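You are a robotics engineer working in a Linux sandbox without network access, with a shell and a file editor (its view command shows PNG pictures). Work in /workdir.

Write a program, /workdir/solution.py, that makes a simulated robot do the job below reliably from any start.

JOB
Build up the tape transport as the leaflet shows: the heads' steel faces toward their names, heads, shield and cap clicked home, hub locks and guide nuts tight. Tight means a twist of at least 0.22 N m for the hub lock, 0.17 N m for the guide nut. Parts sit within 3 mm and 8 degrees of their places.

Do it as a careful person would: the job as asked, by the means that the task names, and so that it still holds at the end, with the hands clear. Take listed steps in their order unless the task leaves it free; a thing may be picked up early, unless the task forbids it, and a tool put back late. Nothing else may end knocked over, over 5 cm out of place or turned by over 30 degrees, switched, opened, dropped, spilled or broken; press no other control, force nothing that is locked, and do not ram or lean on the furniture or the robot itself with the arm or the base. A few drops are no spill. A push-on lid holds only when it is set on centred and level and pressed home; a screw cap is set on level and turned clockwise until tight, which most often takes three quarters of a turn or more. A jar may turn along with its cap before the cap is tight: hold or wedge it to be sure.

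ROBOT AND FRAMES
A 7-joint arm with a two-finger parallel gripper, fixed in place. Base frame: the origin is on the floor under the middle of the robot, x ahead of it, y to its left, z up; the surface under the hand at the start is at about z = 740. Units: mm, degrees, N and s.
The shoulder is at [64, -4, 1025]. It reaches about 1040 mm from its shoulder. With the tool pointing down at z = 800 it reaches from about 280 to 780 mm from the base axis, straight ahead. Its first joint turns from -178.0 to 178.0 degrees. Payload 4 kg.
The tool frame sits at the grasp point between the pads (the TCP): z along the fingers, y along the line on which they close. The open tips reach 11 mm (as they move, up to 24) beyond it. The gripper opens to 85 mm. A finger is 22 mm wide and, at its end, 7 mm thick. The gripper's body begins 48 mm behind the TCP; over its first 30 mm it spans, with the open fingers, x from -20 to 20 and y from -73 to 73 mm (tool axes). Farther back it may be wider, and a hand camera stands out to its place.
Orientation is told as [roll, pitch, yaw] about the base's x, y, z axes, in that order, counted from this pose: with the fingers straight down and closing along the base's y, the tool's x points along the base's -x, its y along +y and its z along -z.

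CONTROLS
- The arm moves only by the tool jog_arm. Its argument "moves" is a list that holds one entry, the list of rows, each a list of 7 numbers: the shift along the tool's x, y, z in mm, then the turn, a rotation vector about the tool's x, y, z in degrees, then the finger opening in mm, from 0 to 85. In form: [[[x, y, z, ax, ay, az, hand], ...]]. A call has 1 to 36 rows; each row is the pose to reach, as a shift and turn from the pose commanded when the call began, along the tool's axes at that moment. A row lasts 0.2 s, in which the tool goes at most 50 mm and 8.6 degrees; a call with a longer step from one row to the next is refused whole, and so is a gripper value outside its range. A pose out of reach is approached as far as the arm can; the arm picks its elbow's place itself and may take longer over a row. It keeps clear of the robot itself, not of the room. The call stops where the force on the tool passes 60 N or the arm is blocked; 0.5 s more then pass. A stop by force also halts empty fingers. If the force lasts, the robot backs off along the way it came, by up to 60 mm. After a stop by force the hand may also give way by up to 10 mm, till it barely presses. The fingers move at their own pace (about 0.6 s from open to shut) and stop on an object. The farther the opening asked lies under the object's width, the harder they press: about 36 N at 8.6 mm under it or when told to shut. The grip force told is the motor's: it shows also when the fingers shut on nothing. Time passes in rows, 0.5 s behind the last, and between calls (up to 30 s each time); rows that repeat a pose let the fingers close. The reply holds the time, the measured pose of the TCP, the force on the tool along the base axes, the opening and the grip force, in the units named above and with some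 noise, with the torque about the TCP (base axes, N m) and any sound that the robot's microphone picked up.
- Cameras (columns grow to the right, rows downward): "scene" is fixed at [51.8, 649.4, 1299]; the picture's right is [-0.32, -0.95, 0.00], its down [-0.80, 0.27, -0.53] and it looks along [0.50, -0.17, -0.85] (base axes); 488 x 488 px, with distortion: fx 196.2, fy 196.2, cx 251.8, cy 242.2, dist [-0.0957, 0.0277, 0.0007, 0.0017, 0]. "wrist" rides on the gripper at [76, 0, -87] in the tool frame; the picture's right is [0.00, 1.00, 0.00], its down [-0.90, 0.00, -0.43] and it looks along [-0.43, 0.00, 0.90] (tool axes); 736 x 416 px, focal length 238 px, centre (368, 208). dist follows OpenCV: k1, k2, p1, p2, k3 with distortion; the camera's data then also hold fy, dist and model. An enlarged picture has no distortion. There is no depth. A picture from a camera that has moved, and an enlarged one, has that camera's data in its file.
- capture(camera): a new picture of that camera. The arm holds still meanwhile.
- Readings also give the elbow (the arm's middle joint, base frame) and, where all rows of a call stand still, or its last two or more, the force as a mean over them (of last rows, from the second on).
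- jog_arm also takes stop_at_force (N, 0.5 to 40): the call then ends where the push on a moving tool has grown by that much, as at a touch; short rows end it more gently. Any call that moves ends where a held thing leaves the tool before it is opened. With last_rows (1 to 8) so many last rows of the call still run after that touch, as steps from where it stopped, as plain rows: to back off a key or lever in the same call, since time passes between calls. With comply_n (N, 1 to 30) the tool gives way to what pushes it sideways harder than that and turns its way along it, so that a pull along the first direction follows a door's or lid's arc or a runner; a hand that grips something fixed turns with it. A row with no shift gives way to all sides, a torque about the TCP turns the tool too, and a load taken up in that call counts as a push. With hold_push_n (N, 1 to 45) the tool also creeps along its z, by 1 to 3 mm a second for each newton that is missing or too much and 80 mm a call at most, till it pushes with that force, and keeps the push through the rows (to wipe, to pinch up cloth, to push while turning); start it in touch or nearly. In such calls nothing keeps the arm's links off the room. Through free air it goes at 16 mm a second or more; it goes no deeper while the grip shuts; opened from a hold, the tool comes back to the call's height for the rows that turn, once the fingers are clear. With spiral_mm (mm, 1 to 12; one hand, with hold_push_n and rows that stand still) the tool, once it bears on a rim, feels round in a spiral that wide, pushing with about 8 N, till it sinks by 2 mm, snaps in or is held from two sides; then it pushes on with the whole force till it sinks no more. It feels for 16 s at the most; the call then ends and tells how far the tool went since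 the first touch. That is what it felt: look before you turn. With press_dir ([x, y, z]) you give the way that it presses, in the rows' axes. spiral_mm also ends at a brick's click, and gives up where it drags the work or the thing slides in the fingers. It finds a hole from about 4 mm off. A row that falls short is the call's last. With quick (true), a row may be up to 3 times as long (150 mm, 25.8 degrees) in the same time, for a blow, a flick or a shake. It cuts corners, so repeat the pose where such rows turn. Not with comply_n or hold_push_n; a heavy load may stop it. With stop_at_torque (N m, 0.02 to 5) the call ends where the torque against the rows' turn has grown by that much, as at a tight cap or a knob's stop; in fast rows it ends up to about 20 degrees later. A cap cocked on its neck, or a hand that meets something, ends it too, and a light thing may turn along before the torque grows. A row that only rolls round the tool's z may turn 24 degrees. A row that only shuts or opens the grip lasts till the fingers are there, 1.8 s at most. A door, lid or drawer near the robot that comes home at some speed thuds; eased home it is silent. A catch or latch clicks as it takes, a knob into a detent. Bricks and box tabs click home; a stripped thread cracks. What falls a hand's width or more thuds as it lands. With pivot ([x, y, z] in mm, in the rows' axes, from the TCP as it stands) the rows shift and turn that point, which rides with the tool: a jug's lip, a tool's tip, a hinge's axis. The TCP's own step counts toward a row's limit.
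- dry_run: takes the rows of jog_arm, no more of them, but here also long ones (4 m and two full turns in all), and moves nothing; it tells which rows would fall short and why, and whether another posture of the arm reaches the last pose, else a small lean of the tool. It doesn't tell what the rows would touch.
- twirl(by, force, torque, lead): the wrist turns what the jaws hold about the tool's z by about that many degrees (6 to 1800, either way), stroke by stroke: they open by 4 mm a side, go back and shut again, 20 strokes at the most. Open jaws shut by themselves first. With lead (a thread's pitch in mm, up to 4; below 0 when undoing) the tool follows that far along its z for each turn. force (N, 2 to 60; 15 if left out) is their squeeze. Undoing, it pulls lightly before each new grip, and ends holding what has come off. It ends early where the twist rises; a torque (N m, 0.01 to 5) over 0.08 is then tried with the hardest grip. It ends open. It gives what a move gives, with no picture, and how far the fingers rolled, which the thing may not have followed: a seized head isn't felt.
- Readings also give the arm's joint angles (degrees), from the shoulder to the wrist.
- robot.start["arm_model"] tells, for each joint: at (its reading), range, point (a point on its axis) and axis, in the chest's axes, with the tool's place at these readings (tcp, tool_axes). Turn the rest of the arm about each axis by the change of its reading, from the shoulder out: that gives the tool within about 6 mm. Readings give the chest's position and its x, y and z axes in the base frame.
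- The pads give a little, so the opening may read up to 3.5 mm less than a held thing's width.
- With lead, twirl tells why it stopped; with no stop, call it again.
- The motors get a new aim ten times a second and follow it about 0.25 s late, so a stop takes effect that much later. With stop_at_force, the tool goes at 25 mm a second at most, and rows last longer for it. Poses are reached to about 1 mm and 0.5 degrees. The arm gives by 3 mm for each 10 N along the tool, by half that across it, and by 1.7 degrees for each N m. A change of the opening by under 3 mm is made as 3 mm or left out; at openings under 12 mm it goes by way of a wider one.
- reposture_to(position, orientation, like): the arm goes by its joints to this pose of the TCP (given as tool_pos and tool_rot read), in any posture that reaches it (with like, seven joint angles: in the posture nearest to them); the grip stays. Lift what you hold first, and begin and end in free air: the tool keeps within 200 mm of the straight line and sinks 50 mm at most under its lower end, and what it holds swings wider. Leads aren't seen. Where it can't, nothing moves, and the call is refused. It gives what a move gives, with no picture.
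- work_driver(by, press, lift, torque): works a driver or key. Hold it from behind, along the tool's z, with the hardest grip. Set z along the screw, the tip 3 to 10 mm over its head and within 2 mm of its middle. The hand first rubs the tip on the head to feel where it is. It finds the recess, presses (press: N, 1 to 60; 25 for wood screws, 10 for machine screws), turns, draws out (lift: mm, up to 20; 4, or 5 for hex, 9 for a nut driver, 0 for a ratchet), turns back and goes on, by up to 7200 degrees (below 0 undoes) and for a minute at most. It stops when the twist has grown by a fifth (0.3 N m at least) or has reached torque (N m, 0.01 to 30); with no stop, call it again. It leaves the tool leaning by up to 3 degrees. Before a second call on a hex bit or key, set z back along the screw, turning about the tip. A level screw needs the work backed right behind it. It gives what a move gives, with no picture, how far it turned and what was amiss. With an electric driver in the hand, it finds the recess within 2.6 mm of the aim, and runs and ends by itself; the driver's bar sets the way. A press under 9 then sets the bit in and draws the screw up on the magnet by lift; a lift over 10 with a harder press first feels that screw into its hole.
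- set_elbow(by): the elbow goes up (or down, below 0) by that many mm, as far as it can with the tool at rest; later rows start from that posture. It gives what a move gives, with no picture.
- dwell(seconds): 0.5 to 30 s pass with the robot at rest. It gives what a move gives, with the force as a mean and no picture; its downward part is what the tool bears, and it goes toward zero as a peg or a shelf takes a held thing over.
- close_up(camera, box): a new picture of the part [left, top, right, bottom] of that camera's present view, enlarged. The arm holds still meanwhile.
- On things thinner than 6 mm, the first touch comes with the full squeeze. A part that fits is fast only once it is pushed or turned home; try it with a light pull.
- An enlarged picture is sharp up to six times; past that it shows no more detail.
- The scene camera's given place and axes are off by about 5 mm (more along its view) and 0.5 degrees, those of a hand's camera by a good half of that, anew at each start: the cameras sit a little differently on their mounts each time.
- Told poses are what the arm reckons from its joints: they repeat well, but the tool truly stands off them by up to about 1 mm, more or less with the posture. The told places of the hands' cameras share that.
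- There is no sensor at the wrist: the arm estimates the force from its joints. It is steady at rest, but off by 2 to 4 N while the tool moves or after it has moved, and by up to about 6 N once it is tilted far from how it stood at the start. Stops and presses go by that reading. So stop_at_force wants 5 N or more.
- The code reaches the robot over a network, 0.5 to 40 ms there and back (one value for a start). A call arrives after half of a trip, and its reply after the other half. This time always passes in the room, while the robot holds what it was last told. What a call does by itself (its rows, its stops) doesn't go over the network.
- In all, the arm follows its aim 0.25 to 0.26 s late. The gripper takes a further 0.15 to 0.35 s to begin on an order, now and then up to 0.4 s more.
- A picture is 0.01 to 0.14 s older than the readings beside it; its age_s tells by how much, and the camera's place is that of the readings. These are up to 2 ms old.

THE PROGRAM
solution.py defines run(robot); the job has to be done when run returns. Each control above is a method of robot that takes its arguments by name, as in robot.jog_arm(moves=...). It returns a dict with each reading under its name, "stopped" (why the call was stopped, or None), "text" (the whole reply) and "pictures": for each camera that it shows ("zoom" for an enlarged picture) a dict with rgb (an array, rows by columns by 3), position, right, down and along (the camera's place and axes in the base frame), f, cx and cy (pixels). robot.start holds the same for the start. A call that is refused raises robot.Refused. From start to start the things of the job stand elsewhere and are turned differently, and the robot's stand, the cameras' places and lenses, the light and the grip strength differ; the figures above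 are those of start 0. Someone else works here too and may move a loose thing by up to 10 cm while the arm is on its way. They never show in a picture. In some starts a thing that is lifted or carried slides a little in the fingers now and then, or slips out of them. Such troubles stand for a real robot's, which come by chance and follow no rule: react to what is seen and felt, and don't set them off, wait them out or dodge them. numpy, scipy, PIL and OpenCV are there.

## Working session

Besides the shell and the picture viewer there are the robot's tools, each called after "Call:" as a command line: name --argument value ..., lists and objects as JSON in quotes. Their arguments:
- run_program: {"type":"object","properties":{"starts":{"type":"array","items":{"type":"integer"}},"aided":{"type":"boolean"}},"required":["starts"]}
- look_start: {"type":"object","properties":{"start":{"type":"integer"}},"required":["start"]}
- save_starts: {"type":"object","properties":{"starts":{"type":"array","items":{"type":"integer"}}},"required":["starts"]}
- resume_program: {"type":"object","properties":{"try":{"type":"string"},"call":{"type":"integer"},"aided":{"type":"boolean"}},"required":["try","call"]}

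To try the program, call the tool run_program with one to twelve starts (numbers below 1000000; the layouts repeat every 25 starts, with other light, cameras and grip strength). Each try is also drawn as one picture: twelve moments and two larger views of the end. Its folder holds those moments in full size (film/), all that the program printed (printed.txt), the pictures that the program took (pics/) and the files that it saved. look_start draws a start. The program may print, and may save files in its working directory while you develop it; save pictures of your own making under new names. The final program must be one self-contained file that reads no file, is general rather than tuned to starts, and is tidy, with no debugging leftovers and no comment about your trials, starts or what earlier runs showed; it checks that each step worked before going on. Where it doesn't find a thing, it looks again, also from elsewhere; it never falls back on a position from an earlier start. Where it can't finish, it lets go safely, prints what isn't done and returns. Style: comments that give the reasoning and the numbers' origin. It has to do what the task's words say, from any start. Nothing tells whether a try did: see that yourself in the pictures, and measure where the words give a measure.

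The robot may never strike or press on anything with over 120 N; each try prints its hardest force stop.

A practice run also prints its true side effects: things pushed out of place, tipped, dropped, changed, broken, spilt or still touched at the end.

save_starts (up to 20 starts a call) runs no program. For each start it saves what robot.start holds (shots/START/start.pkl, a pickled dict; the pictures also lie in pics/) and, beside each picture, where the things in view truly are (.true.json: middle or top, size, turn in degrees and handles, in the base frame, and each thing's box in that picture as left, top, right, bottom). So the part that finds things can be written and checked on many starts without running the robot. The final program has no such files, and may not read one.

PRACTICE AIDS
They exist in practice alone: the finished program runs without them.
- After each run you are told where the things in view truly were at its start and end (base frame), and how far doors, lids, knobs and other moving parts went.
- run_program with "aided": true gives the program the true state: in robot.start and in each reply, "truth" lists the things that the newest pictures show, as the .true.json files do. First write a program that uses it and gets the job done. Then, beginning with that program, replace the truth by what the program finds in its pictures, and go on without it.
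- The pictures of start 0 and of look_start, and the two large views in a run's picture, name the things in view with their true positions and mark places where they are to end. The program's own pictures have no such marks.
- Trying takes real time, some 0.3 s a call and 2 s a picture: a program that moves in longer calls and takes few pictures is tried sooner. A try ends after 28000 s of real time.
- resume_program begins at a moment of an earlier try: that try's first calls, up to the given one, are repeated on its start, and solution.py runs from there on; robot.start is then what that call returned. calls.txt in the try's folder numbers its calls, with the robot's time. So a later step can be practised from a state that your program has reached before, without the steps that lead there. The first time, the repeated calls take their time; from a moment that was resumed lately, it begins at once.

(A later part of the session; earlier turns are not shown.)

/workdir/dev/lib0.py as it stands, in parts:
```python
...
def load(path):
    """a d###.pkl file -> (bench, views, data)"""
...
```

View /workdir/view/a.png

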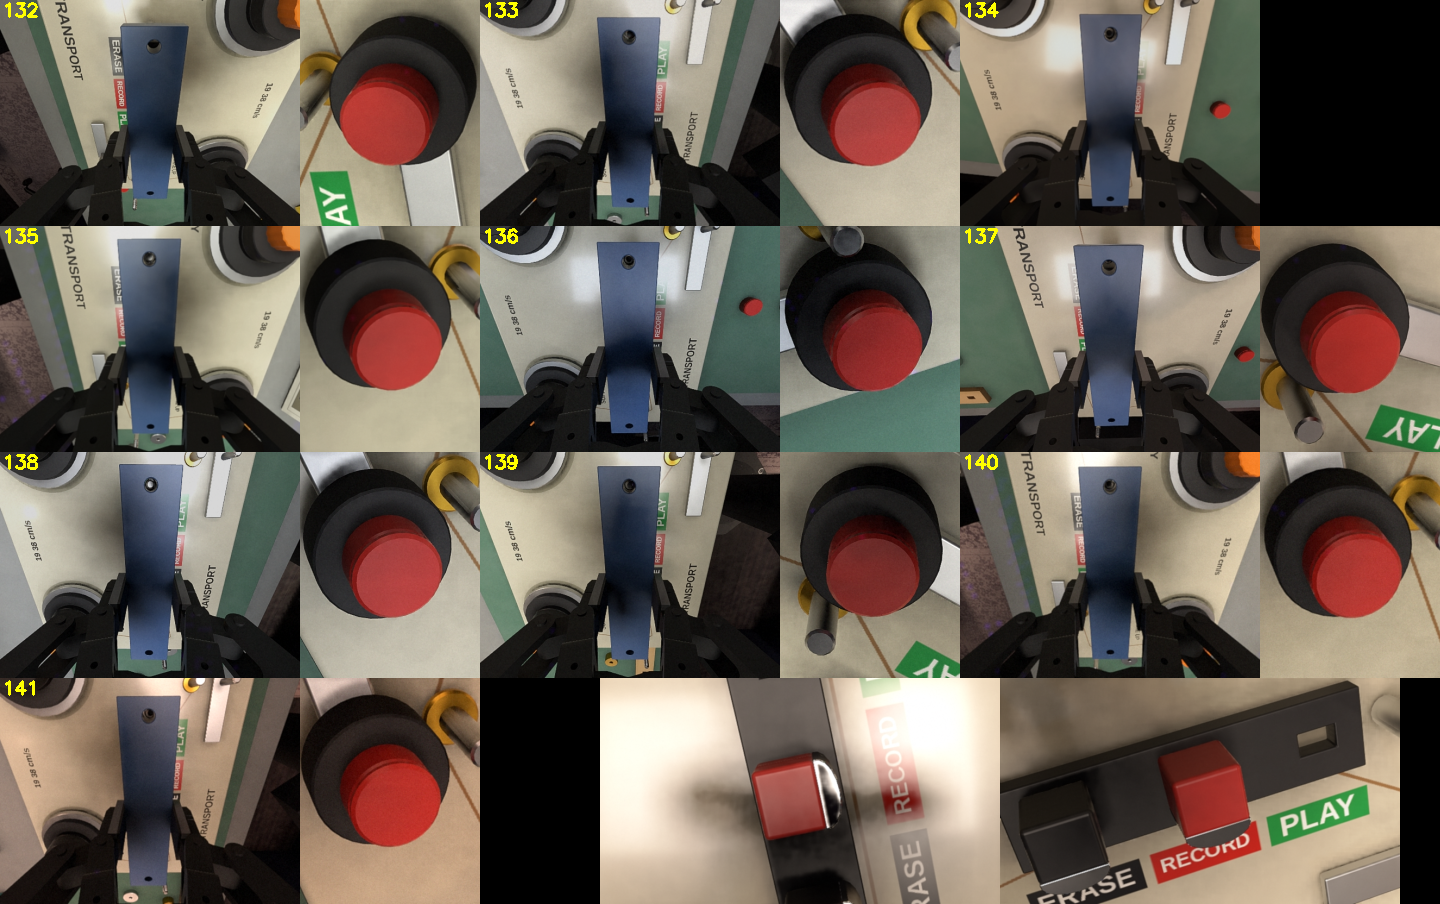

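Call:
run_program --starts '[142,143,144,145,146,172,173,174,150,155]'

```text
start 142: the program ran to its end; ended at 1832 s after 646 calls; force stops 0; side effects: none; picture: runs/065_start142/film.png
truly, at the start (base frame, mm): transport deck middle [424.0, 339.0, 794.0], turned -45.0 degrees; reel table middle [339.0, 593.0, 758.0], turned 134.0 degrees; hub adaptor middle [214.0, 723.0, 763.0], turned 47.0 degrees; guide flange middle [287.0, 518.0, 752.0], turned -18.0 degrees; guide flange middle [105.0, 580.0, 752.0], turned -131.0 degrees; guide sleeve middle [168.0, 497.0, 756.0], turned -81.0 degrees; reel table middle [672.0, 215.0, 758.0], turned -45.0 degrees; hub adaptor middle [754.0, 144.0, 763.0], turned -45.0 degrees; guide flange middle [578.0, 190.0, 752.0], turned -80.0 degrees; guide flange middle [668.0, -19.0, 752.0], turned -102.0 degrees; guide sleeve middle [792.0, 25.0, 748.0], turned -16.0 degrees; pinch roller middle [699.0, 92.0, 756.0], turned 83.0 degrees; hub lock middle [258.0, 650.0, 756.0], turned 81.0 degrees; guide nut middle [179.0, 664.0, 754.0], turned 44.0 degrees; hub lock middle [835.0, 209.0, 748.0], turned -103.0 degrees; guide nut middle [845.0, 103.0, 746.0], turned -24.0 degrees
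truly, at the end (base frame, mm): transport deck middle [425.0, 339.0, 794.0], turned -45.0 degrees; reel table middle [401.0, 457.0, 801.0], turned 135.0 degrees; hub adaptor middle [401.0, 457.0, 812.0], turned 33.0 degrees; guide flange middle [285.0, 408.0, 796.0], turned -63.0 degrees; guide flange middle [285.0, 409.0, 820.0], turned -143.0 degrees; guide sleeve middle [285.0, 409.0, 808.0], turned -95.0 degrees; reel table middle [542.0, 315.0, 801.0], turned -30.0 degrees; hub adaptor middle [542.0, 316.0, 812.0], turned -30.0 degrees; guide flange middle [495.0, 200.0, 796.0], turned -19.0 degrees; guide flange middle [495.0, 200.0, 820.0], turned -73.0 degrees; pinch roller middle [416.0, 215.0, 801.0], turned 106.0 degrees; hub lock middle [400.0, 457.0, 835.0], turned 48.0 degrees; guide nut middle [285.0, 408.0, 830.0], turned 13.0 degrees; hub lock middle [542.0, 316.0, 835.0], turned -72.0 degrees; guide nut middle [494.0, 199.0, 830.0], turned 37.0 degrees; head shield middle [397.0, 325.0, 828.0], turned -45.0 degrees
Setback: the guide flange is not where it was
All parts are fitted.

start 143: the program ran to its end; ended at 1896 s after 661 calls; force stops 0; side effects: none; picture: runs/065_start143/film.png
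truly, at the start (base frame, mm): transport deck middle [400.0, 354.0, 794.0], turned 43.0 degrees; reel table middle [276.0, 622.0, 758.0], turned -45.0 degrees; hub adaptor middle [114.0, 694.0, 763.0], turned -155.0 degrees; guide flange middle [228.0, 546.0, 752.0], turned -45.0 degrees; guide flange middle [69.0, 604.0, 752.0], turned -145.0 degrees; guide sleeve middle [5.0, 592.0, 756.0], turned 10.0 degrees; reel table middle [636.0, 262.0, 758.0], turned -45.0 degrees; hub adaptor middle [801.0, 235.0, 759.0], turned -41.0 degrees; guide flange middle [409.0, 112.0, 750.0], turned 108.0 degrees; guide flange middle [629.0, 146.0, 752.0], turned 84.0 degrees; guide sleeve middle [743.0, 44.0, 748.0], turned -132.0 degrees; pinch roller middle [648.0, 84.0, 756.0], turned 141.0 degrees; hub lock middle [150.0, 518.0, 756.0], turned -169.0 degrees; guide nut middle [158.0, 772.0, 753.0], turned 7.0 degrees; hub lock middle [754.0, 137.0, 756.0], turned 25.0 degrees; guide nut middle [738.0, 300.0, 746.0], turned 138.0 degrees
truly, at the end (base frame, mm): transport deck middle [401.0, 354.0, 794.0], turned 43.0 degrees; reel table middle [282.0, 335.0, 801.0], turned -63.0 degrees; hub adaptor middle [282.0, 335.0, 812.0], turned -157.0 degrees; guide flange middle [326.0, 217.0, 820.0], turned -77.0 degrees; guide flange middle [543.0, 417.0, 820.0], turned 167.0 degrees; reel table middle [430.0, 470.0, 801.0], turned -18.0 degrees; hub adaptor middle [430.0, 470.0, 812.0], turned 32.0 degrees; guide flange middle [326.0, 217.0, 796.0], turned 89.0 degrees; guide flange middle [543.0, 417.0, 796.0], turned 111.0 degrees; guide sleeve middle [326.0, 217.0, 808.0], turned -100.0 degrees; pinch roller middle [525.0, 340.0, 801.0], turned 124.0 degrees; hub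 lock middle [282.0, 335.0, 835.0], turned 154.0 degrees; guide nut middle [543.0, 417.0, 830.0], turned -43.0 degrees; hub lock middle [430.0, 470.0, 835.0], turned 56.0 degrees; guide nut middle [325.0, 217.0, 830.0], turned -152.0 degrees; head shield middle [413.0, 325.0, 828.0], turned 42.0 degrees
All parts are fitted.

start 144: the program ran to its end; ended at 1955 s after 695 calls; force stops 0; side effects: none; picture: runs/065_start144/film.png
truly, at the start (base frame, mm): transport deck middle [460.0, 375.0, 794.0], turned -45.0 degrees; reel table middle [346.0, 622.0, 758.0], turned -45.0 degrees; hub adaptor middle [294.0, 707.0, 763.0], turned 44.0 degrees; guide flange middle [298.0, 546.0, 752.0], turned -45.0 degrees; guide flange middle [54.0, 599.0, 750.0], turned 34.0 degrees; guide sleeve middle [109.0, 631.0, 756.0], turned -5.0 degrees; reel table middle [707.0, 262.0, 758.0], turned -45.0 degrees; hub adaptor middle [878.0, 207.0, 760.0], turned -99.0 degrees; guide flange middle [598.0, 215.0, 752.0], turned 43.0 degrees; guide flange middle [791.0, 140.0, 752.0], turned 30.0 degrees; guide sleeve middle [604.0, 137.0, 756.0], turned -100.0 degrees; pinch roller middle [749.0, 37.0, 755.0], turned -102.0 degrees; hub lock middle [194.0, 654.0, 756.0], turned -45.0 degrees; guide nut middle [135.0, 684.0, 751.0], turned -136.0 degrees; hub lock middle [688.0, 124.0, 756.0], turned -131.0 degrees; guide nut middle [674.0, 55.0, 754.0], turned 156.0 degrees
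truly, at the end (base frame, mm): transport deck middle [460.0, 375.0, 794.0], turned -45.0 degrees; reel table middle [436.0, 493.0, 801.0], turned -45.0 degrees; hub adaptor middle [436.0, 493.0, 812.0], turned 29.0 degrees; guide flange middle [320.0, 445.0, 796.0], turned -45.0 degrees; guide flange middle [319.0, 444.0, 820.0], turned -14.0 degrees; guide sleeve middle [320.0, 444.0, 808.0], turned -35.0 degrees; reel table middle [578.0, 351.0, 801.0], turned -30.0 degrees; hub adaptor middle [577.0, 351.0, 812.0], turned -129.0 degrees; guide flange middle [529.0, 235.0, 820.0], turned 69.0 degrees; guide flange middle [529.0, 235.0, 796.0], turned 45.0 degrees; pinch roller middle [452.0, 251.0, 801.0], turned -17.0 degrees; hub lock middle [436.0, 492.0, 835.0], turned -74.0 degrees; guide nut middle [320.0, 444.0, 830.0], turned -144.0 degrees; hub lock middle [577.0, 351.0, 835.0], turned -129.0 degrees; guide nut middle [529.0, 235.0, 830.0], turned 165.0 degrees; black erase head middle [402.0, 390.0, 803.0], turned -45.0 degrees
Setback: the fingers met something
Setback: the guide flange slipped out
Setback: the fingers met something
Setback: the guide flange slipped out
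All parts are fitted.

start 145: the program ran to its end; ended at 1973 s after 687 calls; force stops 0; side effects: none; picture: runs/065_start145/film.png
truly, at the start (base frame, mm): transport deck middle [320.0, 390.0, 794.0], turned 52.0 degrees; reel table middle [221.0, 598.0, 758.0], turned 39.0 degrees; hub adaptor middle [81.0, 745.0, 763.0], turned -75.0 degrees; guide flange middle [157.0, 546.0, 752.0], turned -45.0 degrees; guide flange middle [27.0, 581.0, 752.0], turned 92.0 degrees; guide sleeve middle [-3.0, 635.0, 756.0], turned 115.0 degrees; reel table middle [553.0, 286.0, 758.0], turned -36.0 degrees; hub adaptor middle [648.0, 179.0, 763.0], turned -45.0 degrees; guide flange middle [489.0, 214.0, 752.0], turned -45.0 degrees; guide flange middle [563.0, 54.0, 752.0], turned -10.0 degrees; guide sleeve middle [633.0, 104.0, 756.0], turned -152.0 degrees; pinch roller middle [698.0, 51.0, 748.0], turned -18.0 degrees; hub lock middle [143.0, 665.0, 756.0], turned 132.0 degrees; guide nut middle [10.0, 681.0, 754.0], turned 176.0 degrees; hub lock middle [732.0, 195.0, 753.0], turned -34.0 degrees; guide nut middle [491.0, 156.0, 754.0], turned -140.0 degrees
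truly, at the end (base frame, mm): transport deck middle [321.0, 390.0, 794.0], turned 52.0 degrees; reel table middle [208.0, 352.0, 801.0], turned 31.0 degrees; hub adaptor middle [207.0, 353.0, 812.0], turned -53.0 degrees; guide flange middle [451.0, 476.0, 796.0], turned -68.0 degrees; guide flange middle [451.0, 476.0, 820.0], turned 127.0 degrees; reel table middle [330.0, 510.0, 801.0], turned -3.0 degrees; hub adaptor middle [331.0, 509.0, 812.0], turned 7.0 degrees; guide flange middle [269.0, 243.0, 796.0], turned -135.0 degrees; guide flange middle [269.0, 242.0, 820.0], turned -85.0 degrees; guide sleeve middle [269.0, 243.0, 808.0], turned 129.0 degrees; pinch roller middle [445.0, 397.0, 801.0], turned -10.0 degrees; hub lock middle [207.0, 352.0, 835.0], turned 89.0 degrees; guide nut middle [451.0, 476.0, 830.0], turned 44.0 degrees; hub lock middle [330.0, 509.0, 835.0], turned -75.0 degrees; guide nut middle [269.0, 243.0, 830.0], turned -119.0 degrees; black erase head middle [313.0, 331.0, 803.0], turned 52.0 degrees
All parts are fitted.

start 146: the program ran to its end; ended at 1811 s after 644 calls; force stops 0; side effects: none; picture: runs/065_start146/film.png
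truly, at the start (base frame, mm): transport deck middle [460.0, 304.0, 794.0], turned -45.0 degrees; reel table middle [346.0, 552.0, 758.0], turned -45.0 degrees; hub adaptor middle [254.0, 680.0, 763.0], turned 91.0 degrees; guide flange middle [315.0, 466.0, 752.0], turned -63.0 degrees; guide flange middle [249.0, 525.0, 752.0], turned -45.0 degrees; guide sleeve middle [225.0, 471.0, 756.0], turned -16.0 degrees; reel table middle [707.0, 191.0, 758.0], turned -45.0 degrees; hub adaptor middle [661.0, 62.0, 763.0], turned 60.0 degrees; guide flange middle [631.0, 143.0, 752.0], turned -45.0 degrees; guide flange middle [741.0, 27.0, 752.0], turned -95.0 degrees; guide sleeve middle [860.0, 179.0, 748.0], turned 99.0 degrees; pinch roller middle [870.0, 9.0, 748.0], turned -98.0 degrees; hub lock middle [88.0, 513.0, 756.0], turned 176.0 degrees; guide nut middle [165.0, 496.0, 754.0], turned 64.0 degrees; hub lock middle [719.0, -36.0, 756.0], turned -2.0 degrees; guide nut middle [771.0, -68.0, 746.0], turned 75.0 degrees
truly, at the end (base frame, mm): transport deck middle [460.0, 304.0, 794.0], turned -45.0 degrees; reel table middle [436.0, 422.0, 801.0], turned -62.0 degrees; hub adaptor middle [435.0, 422.0, 812.0], turned 59.0 degrees; guide flange middle [319.0, 373.0, 796.0], turned -62.0 degrees; guide flange middle [320.0, 373.0, 820.0], turned -59.0 degrees; reel table middle [577.0, 281.0, 801.0], turned -161.0 degrees; hub adaptor middle [577.0, 280.0, 812.0], turned -44.0 degrees; guide flange middle [529.0, 165.0, 796.0], turned -8.0 degrees; guide flange middle [529.0, 165.0, 820.0], turned -77.0 degrees; guide sleeve middle [530.0, 164.0, 808.0], turned 67.0 degrees; pinch roller middle [452.0, 180.0, 801.0], turned -8.0 degrees; hub lock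 middle [436.0, 422.0, 835.0], turned 61.0 degrees; guide nut middle [320.0, 374.0, 830.0], turned 47.0 degrees; hub lock middle [577.0, 280.0, 835.0], turned 11.0 degrees; guide nut middle [529.0, 164.0, 830.0], turned 30.0 degrees; head shield middle [432.0, 290.0, 828.0], turned 135.0 degrees
All parts are fitted.

start 172: the program ran to its end; ended at 1797 s after 622 calls; force stops 0; side effects: none; picture: runs/065_start172/film.png
truly, at the start (base frame, mm): transport deck middle [424.0, 410.0, 794.0], turned -45.0 degrees; reel table middle [311.0, 658.0, 758.0], turned -45.0 degrees; hub adaptor middle [250.0, 756.0, 763.0], turned -33.0 degrees; guide flange middle [233.0, 540.0, 752.0], turned 47.0 degrees; guide flange middle [240.0, 617.0, 752.0], turned -127.0 degrees; guide sleeve middle [37.0, 642.0, 756.0], turned -35.0 degrees; reel table middle [700.0, 336.0, 758.0], turned -48.0 degrees; hub adaptor middle [762.0, 36.0, 755.0], turned 19.0 degrees; guide flange middle [641.0, 272.0, 752.0], turned 118.0 degrees; guide flange middle [779.0, 160.0, 752.0], turned -140.0 degrees; guide sleeve middle [598.0, 194.0, 756.0], turned -48.0 degrees; pinch roller middle [689.0, 104.0, 756.0], turned -46.0 degrees; hub lock middle [149.0, 712.0, 756.0], turned -59.0 degrees; guide nut middle [151.0, 586.0, 754.0], turned 109.0 degrees; hub lock middle [834.0, 189.0, 754.0], turned 45.0 degrees; guide nut middle [748.0, 250.0, 754.0], turned -172.0 degrees
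truly, at the end (base frame, mm): transport deck middle [425.0, 410.0, 794.0], turned -45.0 degrees; reel table middle [401.0, 528.0, 801.0], turned -60.0 degrees; hub adaptor middle [401.0, 528.0, 812.0], turned -47.0 degrees; guide flange middle [285.0, 480.0, 796.0], turned 2.0 degrees; guide flange middle [285.0, 480.0, 820.0], turned -141.0 degrees; guide sleeve middle [285.0, 480.0, 808.0], turned 11.0 degrees; reel table middle [542.0, 387.0, 801.0], turned -33.0 degrees; hub adaptor middle [542.0, 387.0, 812.0], turned 64.0 degrees; guide flange middle [494.0, 270.0, 796.0], turned 118.0 degrees; guide flange middle [494.0, 271.0, 820.0], turned -126.0 degrees; pinch roller middle [416.0, 286.0, 801.0], turned -16.0 degrees; hub lock middle [401.0, 528.0, 835.0], turned -112.0 degrees; guide nut middle [285.0, 480.0, 830.0], turned 74.0 degrees; hub lock middle [542.0, 386.0, 835.0], turned 31.0 degrees; guide nut middle [494.0, 270.0, 830.0], turned -174.0 degrees; red record head middle [395.0, 396.0, 804.0], turned -45.0 degrees
All parts are fitted.

start 173: the program ran to its end; ended at 1755 s after 614 calls; force stops 0; side effects: none; picture: runs/065_start173/film.png
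truly, at the start (base frame, mm): transport deck middle [490.0, -60.0, 794.0], turned -90.0 degrees; reel table middle [533.0, 192.0, 758.0], turned 7.0 degrees; hub adaptor middle [585.0, 312.0, 763.0], turned -90.0 degrees; guide flange middle [562.0, 413.0, 744.0], turned 144.0 degrees; guide sleeve middle [495.0, 269.0, 756.0], turned 161.0 degrees; reel table middle [585.0, -315.0, 758.0], turned -90.0 degrees; hub adaptor middle [669.0, -452.0, 760.0], turned 111.0 degrees; guide flange middle [369.0, -327.0, 752.0], turned 162.0 degrees; guide flange middle [502.0, -349.0, 752.0], turned -138.0 degrees; guide sleeve middle [579.0, -442.0, 756.0], turned -12.0 degrees; pinch roller middle [689.0, -338.0, 748.0], turned 86.0 degrees; hub lock middle [422.0, 328.0, 756.0], turned -43.0 degrees; guide nut middle [429.0, 211.0, 754.0], turned 49.0 degrees; hub lock middle [487.0, -403.0, 756.0], turned 8.0 degrees; guide nut middle [490.0, -510.0, 751.0], turned 69.0 degrees; black erase head middle [451.0, 277.0, 758.0], turned -139.0 degrees
truly, at the end (base frame, mm): transport deck middle [490.0, -60.0, 794.0], turned -90.0 degrees; reel table middle [557.0, -160.0, 801.0], turned -24.0 degrees; hub adaptor middle [557.0, 40.0, 812.0], turned -120.0 degrees; guide flange middle [441.0, 88.0, 820.0], turned 115.0 degrees; guide flange middle [441.0, 88.0, 796.0], turned -31.0 degrees; guide sleeve middle [441.0, 88.0, 808.0], turned 145.0 degrees; reel table middle [557.0, 40.0, 801.0], turned -60.0 degrees; hub adaptor middle [557.0, -160.0, 812.0], turned 52.0 degrees; guide flange middle [441.0, -208.0, 796.0], turned 176.0 degrees; guide flange middle [441.0, -208.0, 820.0], turned -123.0 degrees; pinch roller middle [397.0, -142.0, 801.0], turned 162.0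 degrees; hub lock middle [556.0, 40.0, 835.0], turned -102.0 degrees; guide nut middle [441.0, 88.0, 830.0], turned 16.0 degrees; hub lock middle [556.0, -160.0, 835.0], turned 31.0 degrees; guide nut middle [440.0, -208.0, 830.0], turned 35.0 degrees; black erase head middle [460.0, -8.0, 804.0], turned -91.0 degrees
Setback: the fingers met something
Setback: the guide flange slipped out
All parts are fitted.

start 174: the program ran to its end; ended at 1796 s after 627 calls; force stops 0; side effects: none; picture: runs/065_start174/film.png
truly, at the start (base frame, mm): transport deck middle [424.0, 410.0, 794.0], turned -45.0 degrees; reel table middle [311.0, 658.0, 758.0], turned -45.0 degrees; hub adaptor middle [246.0, 768.0, 763.0], turned 59.0 degrees; guide flange middle [263.0, 581.0, 752.0], turned -45.0 degrees; guide flange middle [85.0, 697.0, 751.0], turned -136.0 degrees; guide sleeve middle [182.0, 556.0, 756.0], turned 173.0 degrees; reel table middle [668.0, 282.0, 758.0], turned -134.0 degrees; hub adaptor middle [869.0, 166.0, 755.0], turned 151.0 degrees; guide flange middle [560.0, 27.0, 749.0], turned -29.0 degrees; guide flange middle [810.0, 105.0, 744.0], turned -5.0 degrees; guide sleeve middle [720.0, 116.0, 756.0], turned 81.0 degrees; pinch roller middle [718.0, -8.0, 748.0], turned -59.0 degrees; hub lock middle [135.0, 620.0, 756.0], turned -165.0 degrees; guide nut middle [45.0, 605.0, 754.0], turned -112.0 degrees; hub lock middle [809.0, 286.0, 748.0], turned -34.0 degrees; guide nut middle [669.0, 156.0, 754.0], turned -45.0 degrees
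truly, at the end (base frame, mm): transport deck middle [425.0, 410.0, 794.0], turned -45.0 degrees; reel table middle [401.0, 528.0, 801.0], turned -60.0 degrees; hub adaptor middle [401.0, 528.0, 812.0], turned 44.0 degrees; guide flange middle [284.0, 480.0, 796.0], turned -60.0 degrees; guide flange middle [284.0, 480.0, 820.0], turned -137.0 degrees; reel table middle [542.0, 387.0, 801.0], turned -119.0 degrees; hub adaptor middle [542.0, 387.0, 812.0], turned 135.0 degrees; guide flange middle [494.0, 271.0, 796.0], turned -45.0 degrees; guide flange middle [494.0, 271.0, 820.0], turned 11.0 degrees; guide sleeve middle [494.0, 271.0, 808.0], turned 96.0 degrees; pinch roller middle [416.0, 286.0, 801.0], turned -14.0 degrees; hub lock middle [401.0, 528.0, 835.0], turned 150.0 degrees; guide nut middle [285.0, 480.0, 830.0], turned 126.0 degrees; hub lock middle [542.0, 386.0, 835.0], turned 28.0 degrees; guide nut middle [494.0, 270.0, 830.0], turned -49.0 degrees; head shield middle [396.0, 396.0, 828.0], turned -45.0 degrees
Setback: the hub lock did not lie right between the fingers
Setback: the hub lock is not where it was
All parts are fitted.

start 150: the program ran to its end; ended at 1782 s after 620 calls; force stops 0; side effects: none; picture: runs/065_start150/film.png
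truly, at the start (base frame, mm): transport deck middle [389.0, 375.0, 794.0], turned -45.0 degrees; reel table middle [276.0, 622.0, 758.0], turned -45.0 degrees; hub adaptor middle [186.0, 725.0, 763.0], turned 64.0 degrees; guide flange middle [214.0, 521.0, 752.0], turned -33.0 degrees; guide flange middle [178.0, 595.0, 752.0], turned -45.0 degrees; guide sleeve middle [143.0, 517.0, 756.0], turned 53.0 degrees; reel table middle [636.0, 262.0, 758.0], turned -45.0 degrees; hub adaptor middle [719.0, 179.0, 763.0], turned -45.0 degrees; guide flange middle [744.0, 322.0, 744.0], turned 88.0 degrees; guide flange middle [576.0, 130.0, 752.0], turned 172.0 degrees; guide sleeve middle [771.0, 274.0, 748.0], turned -89.0 degrees; pinch roller middle [636.0, 97.0, 756.0], turned -109.0 degrees; hub lock middle [141.0, 637.0, 756.0], turned -75.0 degrees; guide nut middle [18.0, 602.0, 754.0], turned -110.0 degrees; hub lock middle [713.0, 78.0, 756.0], turned -19.0 degrees; guide nut middle [787.0, 143.0, 752.0], turned -101.0 degrees
truly, at the end (base frame, mm): transport deck middle [389.0, 375.0, 794.0], turned -45.0 degrees; reel table middle [365.0, 493.0, 801.0], turned -60.0 degrees; hub adaptor middle [365.0, 493.0, 812.0], turned 49.0 degrees; reel table middle [506.0, 351.0, 801.0], turned -30.0 degrees; hub adaptor middle [507.0, 352.0, 812.0], turned -15.0 degrees; guide flange middle [458.0, 235.0, 820.0], turned 58.0 degrees; guide flange middle [458.0, 235.0, 796.0], turned -173.0 degrees; guide sleeve middle [459.0, 235.0, 808.0], turned -136.0 degrees; pinch roller middle [381.0, 251.0, 801.0], turned -79.0 degrees; hub lock middle [365.0, 493.0, 835.0], turned -118.0 degrees; guide nut middle [249.0, 444.0, 830.0], turned -79.0 degrees; hub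 lock middle [506.0, 351.0, 835.0], turned 14.0 degrees; guide nut middle [458.0, 235.0, 830.0], turned -4.0 degrees; black erase head middle [330.0, 390.0, 804.0], turned -45.0 degrees; head shield middle [361.0, 361.0, 828.0], turned -45.0 degrees; roller cap middle [380.0, 251.0, 816.0], turned 63.0 degrees
All parts are fitted.

start 155: the program ran to its end; ended at 1892 s after 680 calls; force stops 0; side effects: none; picture: runs/065_start155/film.png
truly, at the start (base frame, mm): transport deck middle [453.0, 344.0, 791.0], turned -128.0 degrees; reel table middle [346.0, 552.0, 758.0], turned -45.0 degrees; hub adaptor middle [267.0, 650.0, 763.0], turned -58.0 degrees; guide flange middle [304.0, 464.0, 752.0], turned 148.0 degrees; guide flange middle [216.0, 507.0, 752.0], turned -84.0 degrees; guide sleeve middle [207.0, 438.0, 756.0], turned 127.0 degrees; reel table middle [707.0, 191.0, 758.0], turned -45.0 degrees; hub adaptor middle [790.0, 108.0, 763.0], turned -45.0 degrees; guide flange middle [754.0, 294.0, 744.0], turned -138.0 degrees; guide flange middle [723.0, 52.0, 752.0], turned 6.0 degrees; guide sleeve middle [901.0, 135.0, 748.0], turned -120.0 degrees; pinch roller middle [757.0, -77.0, 748.0], turned -37.0 degrees; hub lock middle [177.0, 614.0, 756.0], turned -107.0 degrees; guide nut middle [108.0, 581.0, 753.0], turned -64.0 degrees; hub lock middle [822.0, -37.0, 748.0], turned -84.0 degrees; guide nut middle [665.0, 29.0, 754.0], turned -45.0 degrees
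truly, at the end (base frame, mm): transport deck middle [454.0, 345.0, 791.0], turned -128.0 degrees; reel table middle [445.0, 226.0, 800.0], turned -67.0 degrees; hub adaptor middle [445.0, 225.0, 811.0], turned -97.0 degrees; guide flange middle [504.0, 492.0, 790.0], turned 141.0 degrees; guide flange middle [324.0, 258.0, 796.0], turned -108.0 degrees; guide sleeve middle [504.0, 492.0, 802.0], turned 133.0 degrees; reel table middle [567.0, 384.0, 795.0], turned -23.0 degrees; hub adaptor middle [567.0, 384.0, 806.0], turned -23.0 degrees; guide flange middle [505.0, 492.0, 814.0], turned -115.0 degrees; guide flange middle [324.0, 259.0, 820.0], turned -17.0 degrees; pinch roller middle [329.0, 337.0, 800.0], turned -45.0 degrees; hub lock middle [568.0, 384.0, 829.0], turned -159.0 degrees; guide nut middle [505.0, 493.0, 824.0], turned 167.0 degrees; hub lock middle [445.0, 226.0, 834.0], turned -20.0 degrees; guide nut middle [324.0, 259.0, 831.0], turned -23.0 degrees; black erase head middle [462.0, 405.0, 799.0], turned -128.0 degrees
All parts are fitted.
```

```bash
cd /workdir; python3 dev/heads3.py view/a.png runs/065_*; cat > dev/k.py <<'EOF'
import sys,re,json,glob,os
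for run in ('065_start144','065_start173','064_start134'):
    L=open(f'runs/{run}/calls.txt').read().split('\n'); print(run,len(L)); print('\n'.join(L[430:436]))
EOF
python3 dev/k.py; grep -n -B12 -A3 "met something" runs/0[56]*/log.txt | grep -E "met something" | cut -c1-160 | tail -20
```

```text
065_start144 696
431 1097.9 s jog_arm
432 1099.0 s jog_arm
433 1106.8 s jog_arm
434 1107.9 s jog_arm
435 1109.3 s jog_arm
436 1111.4 s jog_arm
065_start173 615
431 1084.8 s close_up
432 1086.0 s jog_arm
433 1087.2 s jog_arm
434 1094.5 s jog_arm
435 1095.8 s jog_arm
436 1097.5 s jog_arm
064_start134 730
431 1177.7 s jog_arm
432 1177.7 s close_up
433 1181.6 s jog_arm
434 1181.6 s close_up
435 1185.5 s jog_arm
436 1185.5 s close_up
runs/053_start61/log.txt:137:SETBACK the fingers met something t=623 call=298 F=[-2.7  0.8  1.9] w=39.5  [500.  133.1 790.4] out of reach, approached as far as 
```

View /workdir/view/a.png

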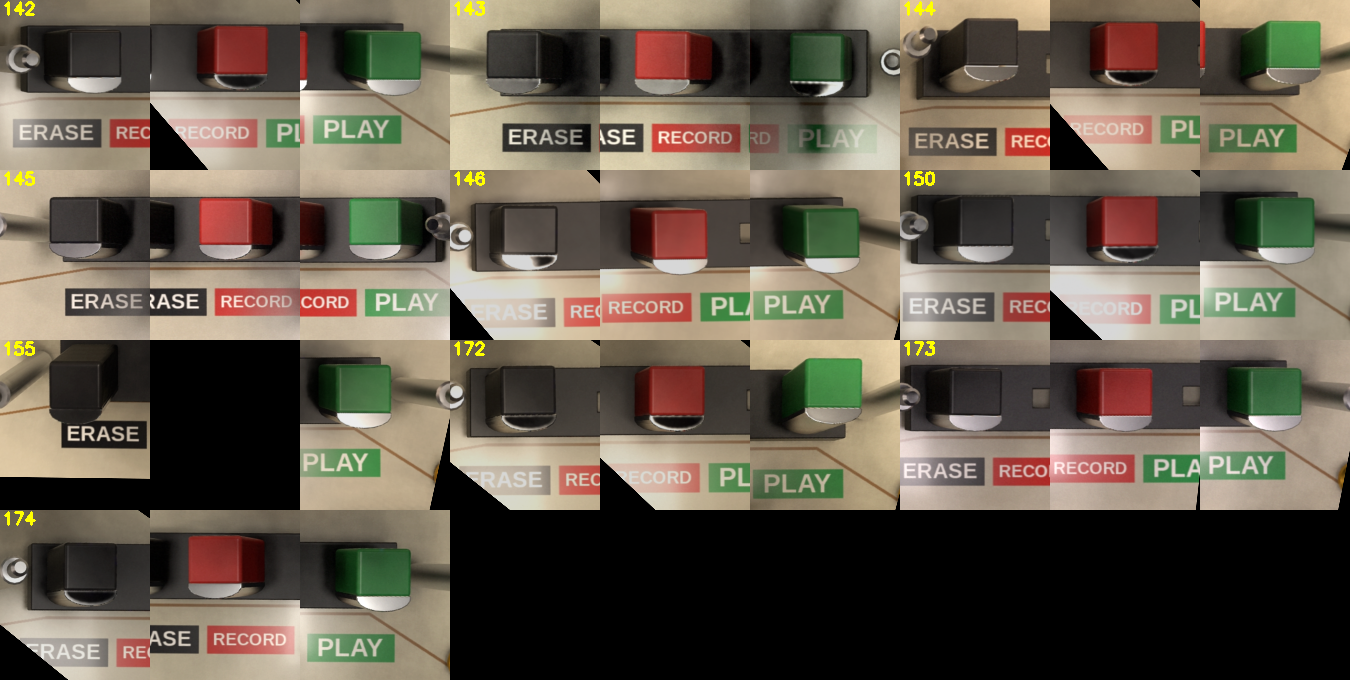

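```bash
cd /workdir; cat > dev/k.py <<'EOF'
import sys,re,json,glob,os,numpy as np,cv2
def pics(run):
    for f in sorted(glob.glob(f'runs/{run}/pics/*_zoom.json'),key=lambda f:int(os.path.basename(f).split('_')[0])):
        c=json.load(open(f)); yield os.path.basename(f)[:-10],c
def near(run,p,lo=0):
    out=[]
    for n,c in pics(run):
        d=np.array(p)-c['position']; z=d@c['along']
        if z>0 and int(n)>lo and c['f']>400 and np.linalg.norm(np.cross(d,c['along']))<45 and z<260: out.append((n,round(z)))
    return out
print(near('065_start144',(54,599,750))); print(near('065_start173',(357,385,750))); print(near('064_start134',(611,40,751)),near('064_start134',(708,133,750)))
print(near('065_start155',(436,370,800)))
EOF
python3 dev/k.py; cat dev/m.py; sed -n '/^class Arm/,$p' dev/p1*.py
```

```text
[('532', 191), ('535', 191), ('537', 167), ('548', 191), ('550', 188), ('552', 168)]
[('368', 190), ('370', 188), ('372', 157)]
[('055', 190), ('057', 190), ('506', 189), ('510', 190), ('512', 153)] [('045', 190), ('047', 190), ('610', 190), ('613', 190), ('615', 165)]
[('025', 221), ('027', 232), ('030', 197), ('286', 193), ('296', 194), ('300', 175), ('361', 176), ('371', 189), ('373', 190), ('403', 157), ('414', 171), ('416', 202), ('440', 215), ('444', 209)]
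import sys,cv2,numpy as np
# usage: m.py out cols scale files...
out,cols,sc=sys.argv[1],int(sys.argv[2]),float(sys.argv[3])
ims=[]
for f in sys.argv[4:]:
    im=cv2.imread(f)
    if im is None: print('missing',f); continue
    im=cv2.resize(im,None,fx=sc,fy=sc,interpolation=cv2.INTER_AREA if sc<1 else cv2.INTER_CUBIC)
    cv2.putText(im,f.split('/')[-1][:-4],(3,14),0,0.5,(0,255,255),1)
    ims.append(im)
H=max(i.shape[0] for i in ims);W=max(i.shape[1] for i in ims)
rows=(len(ims)+cols-1)//cols
M=np.zeros((H*rows,W*cols,3),np.uint8)
for k,i in enumerate(ims): M[k//cols*H:k//cols*H+i.shape[0],k%cols*W:k%cols*W+i.shape[1]]=i
cv2.imwrite(out,M)
class Arm:
    """Sends the tool through poses, which are 4 x 4 frames in the base frame.

    Rows count from the pose last commanded (`aim`), which friction in the joints leaves some
    tenths of a millimetre from the measured one (`pose`).
    """

    def __init__(self, robot):
        self.robot = robot
        self.kin = Kinematics(robot.start)
        self.opening, self.clicked = 85.0, False
        self.note(robot.start)

    def note(self, reply, aim=None):
        self.reply, self.width = reply, reply["grip_width"]
        R = Rotation.from_euler("xyz", reply["tool_rot"], degrees=True).as_matrix() @ FLIP
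        self.pose = frame(R, reply["tool_pos"])
        self.clicked |= bool(re.search("heard.*snap", reply["text"]))
        self.aim = self.pose if aim is None or reply["stopped"] or "out of reach" in reply["text"] else aim
        return reply

    def follow(self, path, opening=None, **options):
        """Runs the rows; tells whether all of them ran."""
        self.opening = self.opening if opening is None else min(opening, 85.0)
        for poses in np.split(np.array(path), range(36, len(path), 36)):
            steps = inv(self.aim) @ poses
            rows = np.c_[steps[:, :3, 3], Rotation.from_matrix(steps[:, :3, :3]).as_rotvec(degrees=True),
                         np.full(len(steps), self.opening)]
            self.note(self.robot.jog_arm(moves=[rows.tolist()], **options), poses[-1])
            if self.aim is self.pose:
                return False
        return True

    def move(self, T, step=40.0, opening=None, **options):
        return self.follow(line(self.aim, T, step), opening, **options)

    def grip(self, opening):
        self.follow([self.aim], opening)

    def push(self, way, force):
        """Pushes on until something clicks, or with that force; then takes the load off again."""
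        for _ in range(6):
            more = force + way @ self.reply["force"]
            limit = min(max(more, 7), 40)        # over the reading's own drift, and the most that a call takes
            if self.clicked or more < 3 or not self.move(along(way, 7, self.aim), 0.8, stop_at_force=limit):
                break
            DEBUG('push', self)
        self.move(self.pose)

    def feel(self, way, force):
        """Feels round for the hole, which a spiral finds from 4 mm off, and pushes into it."""
        self.note(self.robot.jog_arm(moves=[[[0, 0, 0, 0, 0, 0, self.opening]] * 4], hold_push_n=force, spiral_mm=4,
                                     press_dir=(way @ self.aim[:3, :3]).tolist()))

    def raised(self, T, rise):
        """A pose lifted, and drawn in where that would take it out of reach."""
        T = shift(z=rise) @ T
        return frame(p=-unit(self.kin.wrist(T) * (1, 1, 0)) * max(0, 15 - self.kin.spare(T))) @ T if rise else T

    def route(self, T, rise, drop):
        """Up, over by the joints' shortest way, which rolls the wrist the right way round, and down."""
        A, B = self.raised(self.aim, rise), self.raised(T, drop)
        qa, qb = self.kin.joints(np.array([A, B]))
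        over = self.kin.poses(np.linspace(qa, qb, math.ceil(np.abs(qb - qa).sum() * 3) + 2))
        return [self.aim, *line(self.aim, A, 2)], np.array([A, *over[1:-1], B]), line(B, T, 2)

    def lift_elbow(self):
        """Rolling the tool swings the elbow aside bit by bit; this brings it back to the top."""
        if abs(self.reply["joint angles"][2]) > 32:
            aim = self.aim
            self.note(self.robot.set_elbow(by=300))
            self.move(aim)

    def tangled(self):
        """Whether the shoulder or the wrist has flipped over, which leaves less room than `Kinematics` reckons."""
        q = self.reply["joint angles"]
        return abs(q[2]) > 110 or q[5] < 0

    def untangle(self):
        """Goes to a plain posture by short stages: first the wrist up high, then its own joints."""
        DEBUG('untangle', self.reply["joint angles"], self.kin.joints(self.pose[None])[0])
        self.move(self.raised(self.aim, max(900 - self.aim[2, 3], 1)))
        now = np.r_[self.kin.joints(self.pose[None])[0, :4], self.reply["joint angles"][4:]]
        usual = np.r_[np.clip(now[0], -80, 80), 24, 0, 79, 0, 77, 0]
        high = np.r_[usual[:4], now[4:]]
        stages = np.vstack([np.linspace(now, high, 3)[1:], np.linspace(high, usual, 5)[1:]])
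        for q, T in zip(stages, self.kin.poses(stages)):
            rpy = Rotation.from_matrix(T[:3, :3] @ FLIP).as_euler("xyz", degrees=True)
            with contextlib.suppress(self.robot.Refused):        # a later stage may still have a way
                self.note(self.robot.reposture_to(position=T[:3, 3].tolist(), orientation=rpy.tolist(),
                                                  like=q.tolist()))
            DEBUG('stage', q, self.reply["joint angles"], self.pose[:3, 3])
```

```bash
cd /workdir && cmp solution.py dev/bak/solution_ctx13b.py && echo same && wc solution.py && ls runs/065_start155/pics | tail -80 | tr '\n' ' '; cat dev/heads3.py
```

```text
same
  2081  14727 114495 solution.py
573_zoom.json 573_zoom.png 575_zoom.json 575_zoom.png 581_zoom.json 581_zoom.png 582_zoom.json 582_zoom.png 592_zoom.json 592_zoom.png 594_zoom.json 594_zoom.png 596_zoom.json 596_zoom.png 598_zoom.json 598_zoom.png 601_zoom.json 601_zoom.png 607_zoom.json 607_zoom.png 608_zoom.json 608_zoom.png 616_zoom.json 616_zoom.png 618_zoom.json 618_zoom.png 620_zoom.json 620_zoom.png 630_zoom.json 630_zoom.png 632_zoom.json 632_zoom.png 634_zoom.json 634_zoom.png 636_zoom.json 636_zoom.png 638_zoom.json 638_zoom.png 644_zoom.json 644_zoom.png 645_zoom.json 645_zoom.png 654_zoom.json 654_zoom.png 658_zoom.json 658_zoom.png 660_zoom.json 660_zoom.png 672_zoom.json 672_zoom.png 674_zoom.json 674_zoom.png 676_zoom.json 676_zoom.png 680_zoom.json 680_zoom.png 682_zoom.json 682_zoom.png 688_zoom.json 688_zoom.png 689_zoom.json 689_zoom.png 698_zoom.json 698_zoom.png 702_zoom.json 702_zoom.png 704_zoom.json 704_zoom.png 708_zoom.json 708_zoom.png 710_zoom.json 710_zoom.png 716_zoom.json 716_zoom.png 717_zoom.json 717_zoom.png 729_zoom.json 729_zoom.png 731_zoom.json 731_zoom.png """erase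, record and play head as last seen from close, turned so that the names lie below: heads3.py out run_dirs..."""
import sys,glob,json,os,cv2,numpy as np
def deck_of(run):
    s=int(run.split('start')[-1])%25
    t=json.load(open(f'shots/{s}/pics/000_scene.true.json'))
    d=[x for x in t['things'] if x['name']=='transport deck'][0]
    return np.array(d['centre'][:2]+[788.3]),d['yaw']
def proj(c,P):
    d=P-np.array(c['position']); z=d@np.array(c['along'])
    return np.stack([c['cx']+c['f']*(d@np.array(c['right']))/z,c['cy']+c['f']*(d@np.array(c['down']))/z],-1)
tiles=[]
for run in sys.argv[2:]:
    p,yaw=deck_of(run); a=np.radians(yaw); R=np.array([[np.cos(a),-np.sin(a),0],[np.sin(a),np.cos(a),0],[0,0,1]])
    files=sorted(glob.glob(run+'/pics/*_zoom.json'),key=lambda f:int(os.path.basename(f).split('_')[0])); cams=[json.load(open(f)) for f in files]
    for sx in (-52,-10,32):
        hits=[(f,c) for f,c in zip(files,cams) if c['f']>600 and np.abs(proj(c,np.array([sx,-29,15.])@R.T+p)-(368,208)).max()<35][-2:]
        t=np.zeros((170,150,3),np.uint8)
        if hits:
            f,c=min(hits,key=lambda h:h[1]['along'][2]-0.5*np.array(h[1]['along'])@R[:,1])
            x,y=np.meshgrid((np.arange(150)-75)/2.6+sx,-(np.arange(170)-60)/2.6-30)
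            m=proj(c,np.dstack([x,y,0*x+22])@R.T+p).astype(np.float32)
            im=cv2.GaussianBlur(cv2.imread(f[:-4]+'png'),(0,0),1); t=cv2.remap(im,m,None,cv2.INTER_LINEAR); t=np.clip(t*(215/np.percentile(t,98)),0,255).astype(np.uint8)
        if sx==-52: cv2.putText(t,run.split('start')[-1],(2,14),0,.55,(0,255,255),2)
        tiles.append(t)
while len(tiles)%9: tiles.append(np.zeros_like(tiles[0]))
cv2.imwrite(sys.argv[1],np.vstack([np.hstack(tiles[i:i+9]) for i in range(0,len(tiles),9)]))
```

```bash
cd /workdir && cat runs/065_start155/printed.txt; cat dev/m.py; ls runs/065_start155/pics/*.png | sed 's/.*\///' | tr '\n' ' '; ls runs/065_start155 runs/065_start155/film
```

```text
All parts are fitted.
import sys,cv2,numpy as np
# usage: m.py out cols scale files...
out,cols,sc=sys.argv[1],int(sys.argv[2]),float(sys.argv[3])
ims=[]
for f in sys.argv[4:]:
    im=cv2.imread(f)
    if im is None: print('missing',f); continue
    im=cv2.resize(im,None,fx=sc,fy=sc,interpolation=cv2.INTER_AREA if sc<1 else cv2.INTER_CUBIC)
    cv2.putText(im,f.split('/')[-1][:-4],(3,14),0,0.5,(0,255,255),1)
    ims.append(im)
H=max(i.shape[0] for i in ims);W=max(i.shape[1] for i in ims)
rows=(len(ims)+cols-1)//cols
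M=np.zeros((H*rows,W*cols,3),np.uint8)
for k,i in enumerate(ims): M[k//cols*H:k//cols*H+i.shape[0],k%cols*W:k%cols*W+i.shape[1]]=i
cv2.imwrite(out,M)
000_scene.png 000_wrist.png 001_scene.png 004_zoom.png 006_zoom.png 009_zoom.png 010_wrist.png 012_zoom.png 015_zoom.png 017_zoom.png 022_zoom.png 025_zoom.png 027_zoom.png 030_zoom.png 035_zoom.png 037_zoom.png 040_zoom.png 042_zoom.png 045_zoom.png 047_zoom.png 050_zoom.png 052_zoom.png 055_zoom.png 062_zoom.png 063_zoom.png 071_zoom.png 076_zoom.png 078_zoom.png 081_zoom.png 083_zoom.png 090_zoom.png 091_zoom.png 099_zoom.png 102_zoom.png 104_zoom.png 109_zoom.png 111_zoom.png 118_zoom.png 119_zoom.png 128_zoom.png 130_zoom.png 133_zoom.png 137_zoom.png 139_zoom.png 146_zoom.png 147_zoom.png 158_zoom.png 160_zoom.png 162_zoom.png 165_zoom.png 167_zoom.png 173_zoom.png 174_zoom.png 183_zoom.png 185_zoom.png 188_zoom.png 197_zoom.png 199_zoom.png 201_zoom.png 203_zoom.png 205_zoom.png 212_zoom.png 213_zoom.png 220_zoom.png 222_zoom.png 225_zoom.png 234_zoom.png 236_zoom.png 238_zoom.png 240_zoom.png 242_zoom.png 249_zoom.png 255_zoom.png 257_zoom.png 261_zoom.png 268_zoom.png 269_zoom.png 275_zoom.png 277_zoom.png 279_zoom.png 286_zoom.png 287_zoom.png 296_zoom.png 300_zoom.png 302_zoom.png 306_zoom.png 309_zoom.png 315_zoom.png 322_zoom.png 326_zoom.png 331_zoom.png 339_zoom.png 340_zoom.png 346_zoom.png 350_zoom.png 352_zoom.png 361_zoom.png 362_zoom.png 371_zoom.png 373_zoom.png 375_zoom.png 377_zoom.png 380_zoom.png 386_zoom.png 387_zoom.png 393_zoom.png 395_zoom.png 397_zoom.png 403_zoom.png 404_zoom.png 414_zoom.png 416_zoom.png 418_zoom.png 420_zoom.png 422_zoom.png 428_zoom.png 429_zoom.png 440_zoom.png 444_zoom.png 446_zoom.png 448_zoom.png 450_zoom.png 456_zoom.png 457_zoom.png 465_zoom.png 469_zoom.png 471_zoom.png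 473_zoom.png 475_zoom.png 481_zoom.png 482_zoom.png 490_zoom.png 494_zoom.png 497_zoom.png 501_zoom.png 503_zoom.png 509_zoom.png 510_zoom.png 518_zoom.png 520_zoom.png 522_zoom.png 524_zoom.png 526_zoom.png 535_zoom.png 536_zoom.png 545_zoom.png 547_zoom.png 549_zoom.png 551_zoom.png 553_zoom.png 559_zoom.png 560_zoom.png 567_zoom.png 569_zoom.png 571_zoom.png 573_zoom.png 575_zoom.png 581_zoom.png 582_zoom.png 592_zoom.png 594_zoom.png 596_zoom.png 598_zoom.png 601_zoom.png 607_zoom.png 608_zoom.png 616_zoom.png 618_zoom.png 620_zoom.png 630_zoom.png 632_zoom.png 634_zoom.png 636_zoom.png 638_zoom.png 644_zoom.png 645_zoom.png 654_zoom.png 658_zoom.png 660_zoom.png 672_zoom.png 674_zoom.png 676_zoom.png 680_zoom.png 682_zoom.png 688_zoom.png 689_zoom.png 698_zoom.png 702_zoom.png 704_zoom.png 708_zoom.png 710_zoom.png 716_zoom.png 717_zoom.png 729_zoom.png 731_zoom.png runs/065_start155:
calls.txt
film
film.png
pics
printed.txt
solution.py

runs/065_start155/film:
00_0s.png
01_53s.png
02_111s.png
03_179s.png
04_254s.png
05_367s.png
06_525s.png
07_777s.png
08_1067s.png
09_1423s.png
10_1666s.png
11_1892s.png
```

```bash
cd /workdir && cat dev/ends.py; python3 dev/heads3.py view/a.png runs/065_*
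```

```text
"""the last close looks at the shield and at the cap: ends.py out run_dirs..."""
import sys,glob,json,os,cv2,numpy as np
src=open('/workdir/dev/heads3.py').read(); exec(src[src.index('def deck_of'):src.index('tiles=[]')])
tiles=[]
for run in sys.argv[2:]:
    p,yaw=deck_of(run); a=np.radians(yaw); R=np.array([[np.cos(a),-np.sin(a),0],[np.sin(a),np.cos(a),0],[0,0,1]])
    files=sorted(glob.glob(run+'/pics/*_zoom.json'),key=lambda f:int(os.path.basename(f).split('_')[0])); cams=[json.load(open(f)) for f in files]
    for at,w in (((-10,-30,41),400),((82,-94,27),270)):
        hits=[f for f,c in zip(files,cams) if np.abs(proj(c,np.array(at,float)@R.T+p)-(368,208)).max()<30 and (c['f']>600 or w==400 and 285<c['f']<330)]
        t=np.zeros((226,400,3),np.uint8)
        if hits: t=cv2.imread(hits[-1][:-4]+'png'); t=cv2.resize(np.clip(t*(215/np.percentile(t,98)),0,255).astype(np.uint8),(400,226),interpolation=cv2.INTER_AREA)
        t=np.ascontiguousarray(t[:,200-w//2:200+w//2] if w==400 else t[:,110:290])
        if w==400: t=np.ascontiguousarray(t[:,50:350]); cv2.putText(t,run.split('start')[-1],(2,16),0,.6,(0,255,255),2)
        tiles.append(t)
while len(tiles)%6: tiles.append(np.zeros_like(tiles[len(tiles)%2]))
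cv2.imwrite(sys.argv[1],np.vstack([np.hstack(tiles[i:i+6]) for i in range(0,len(tiles),6)]))
```

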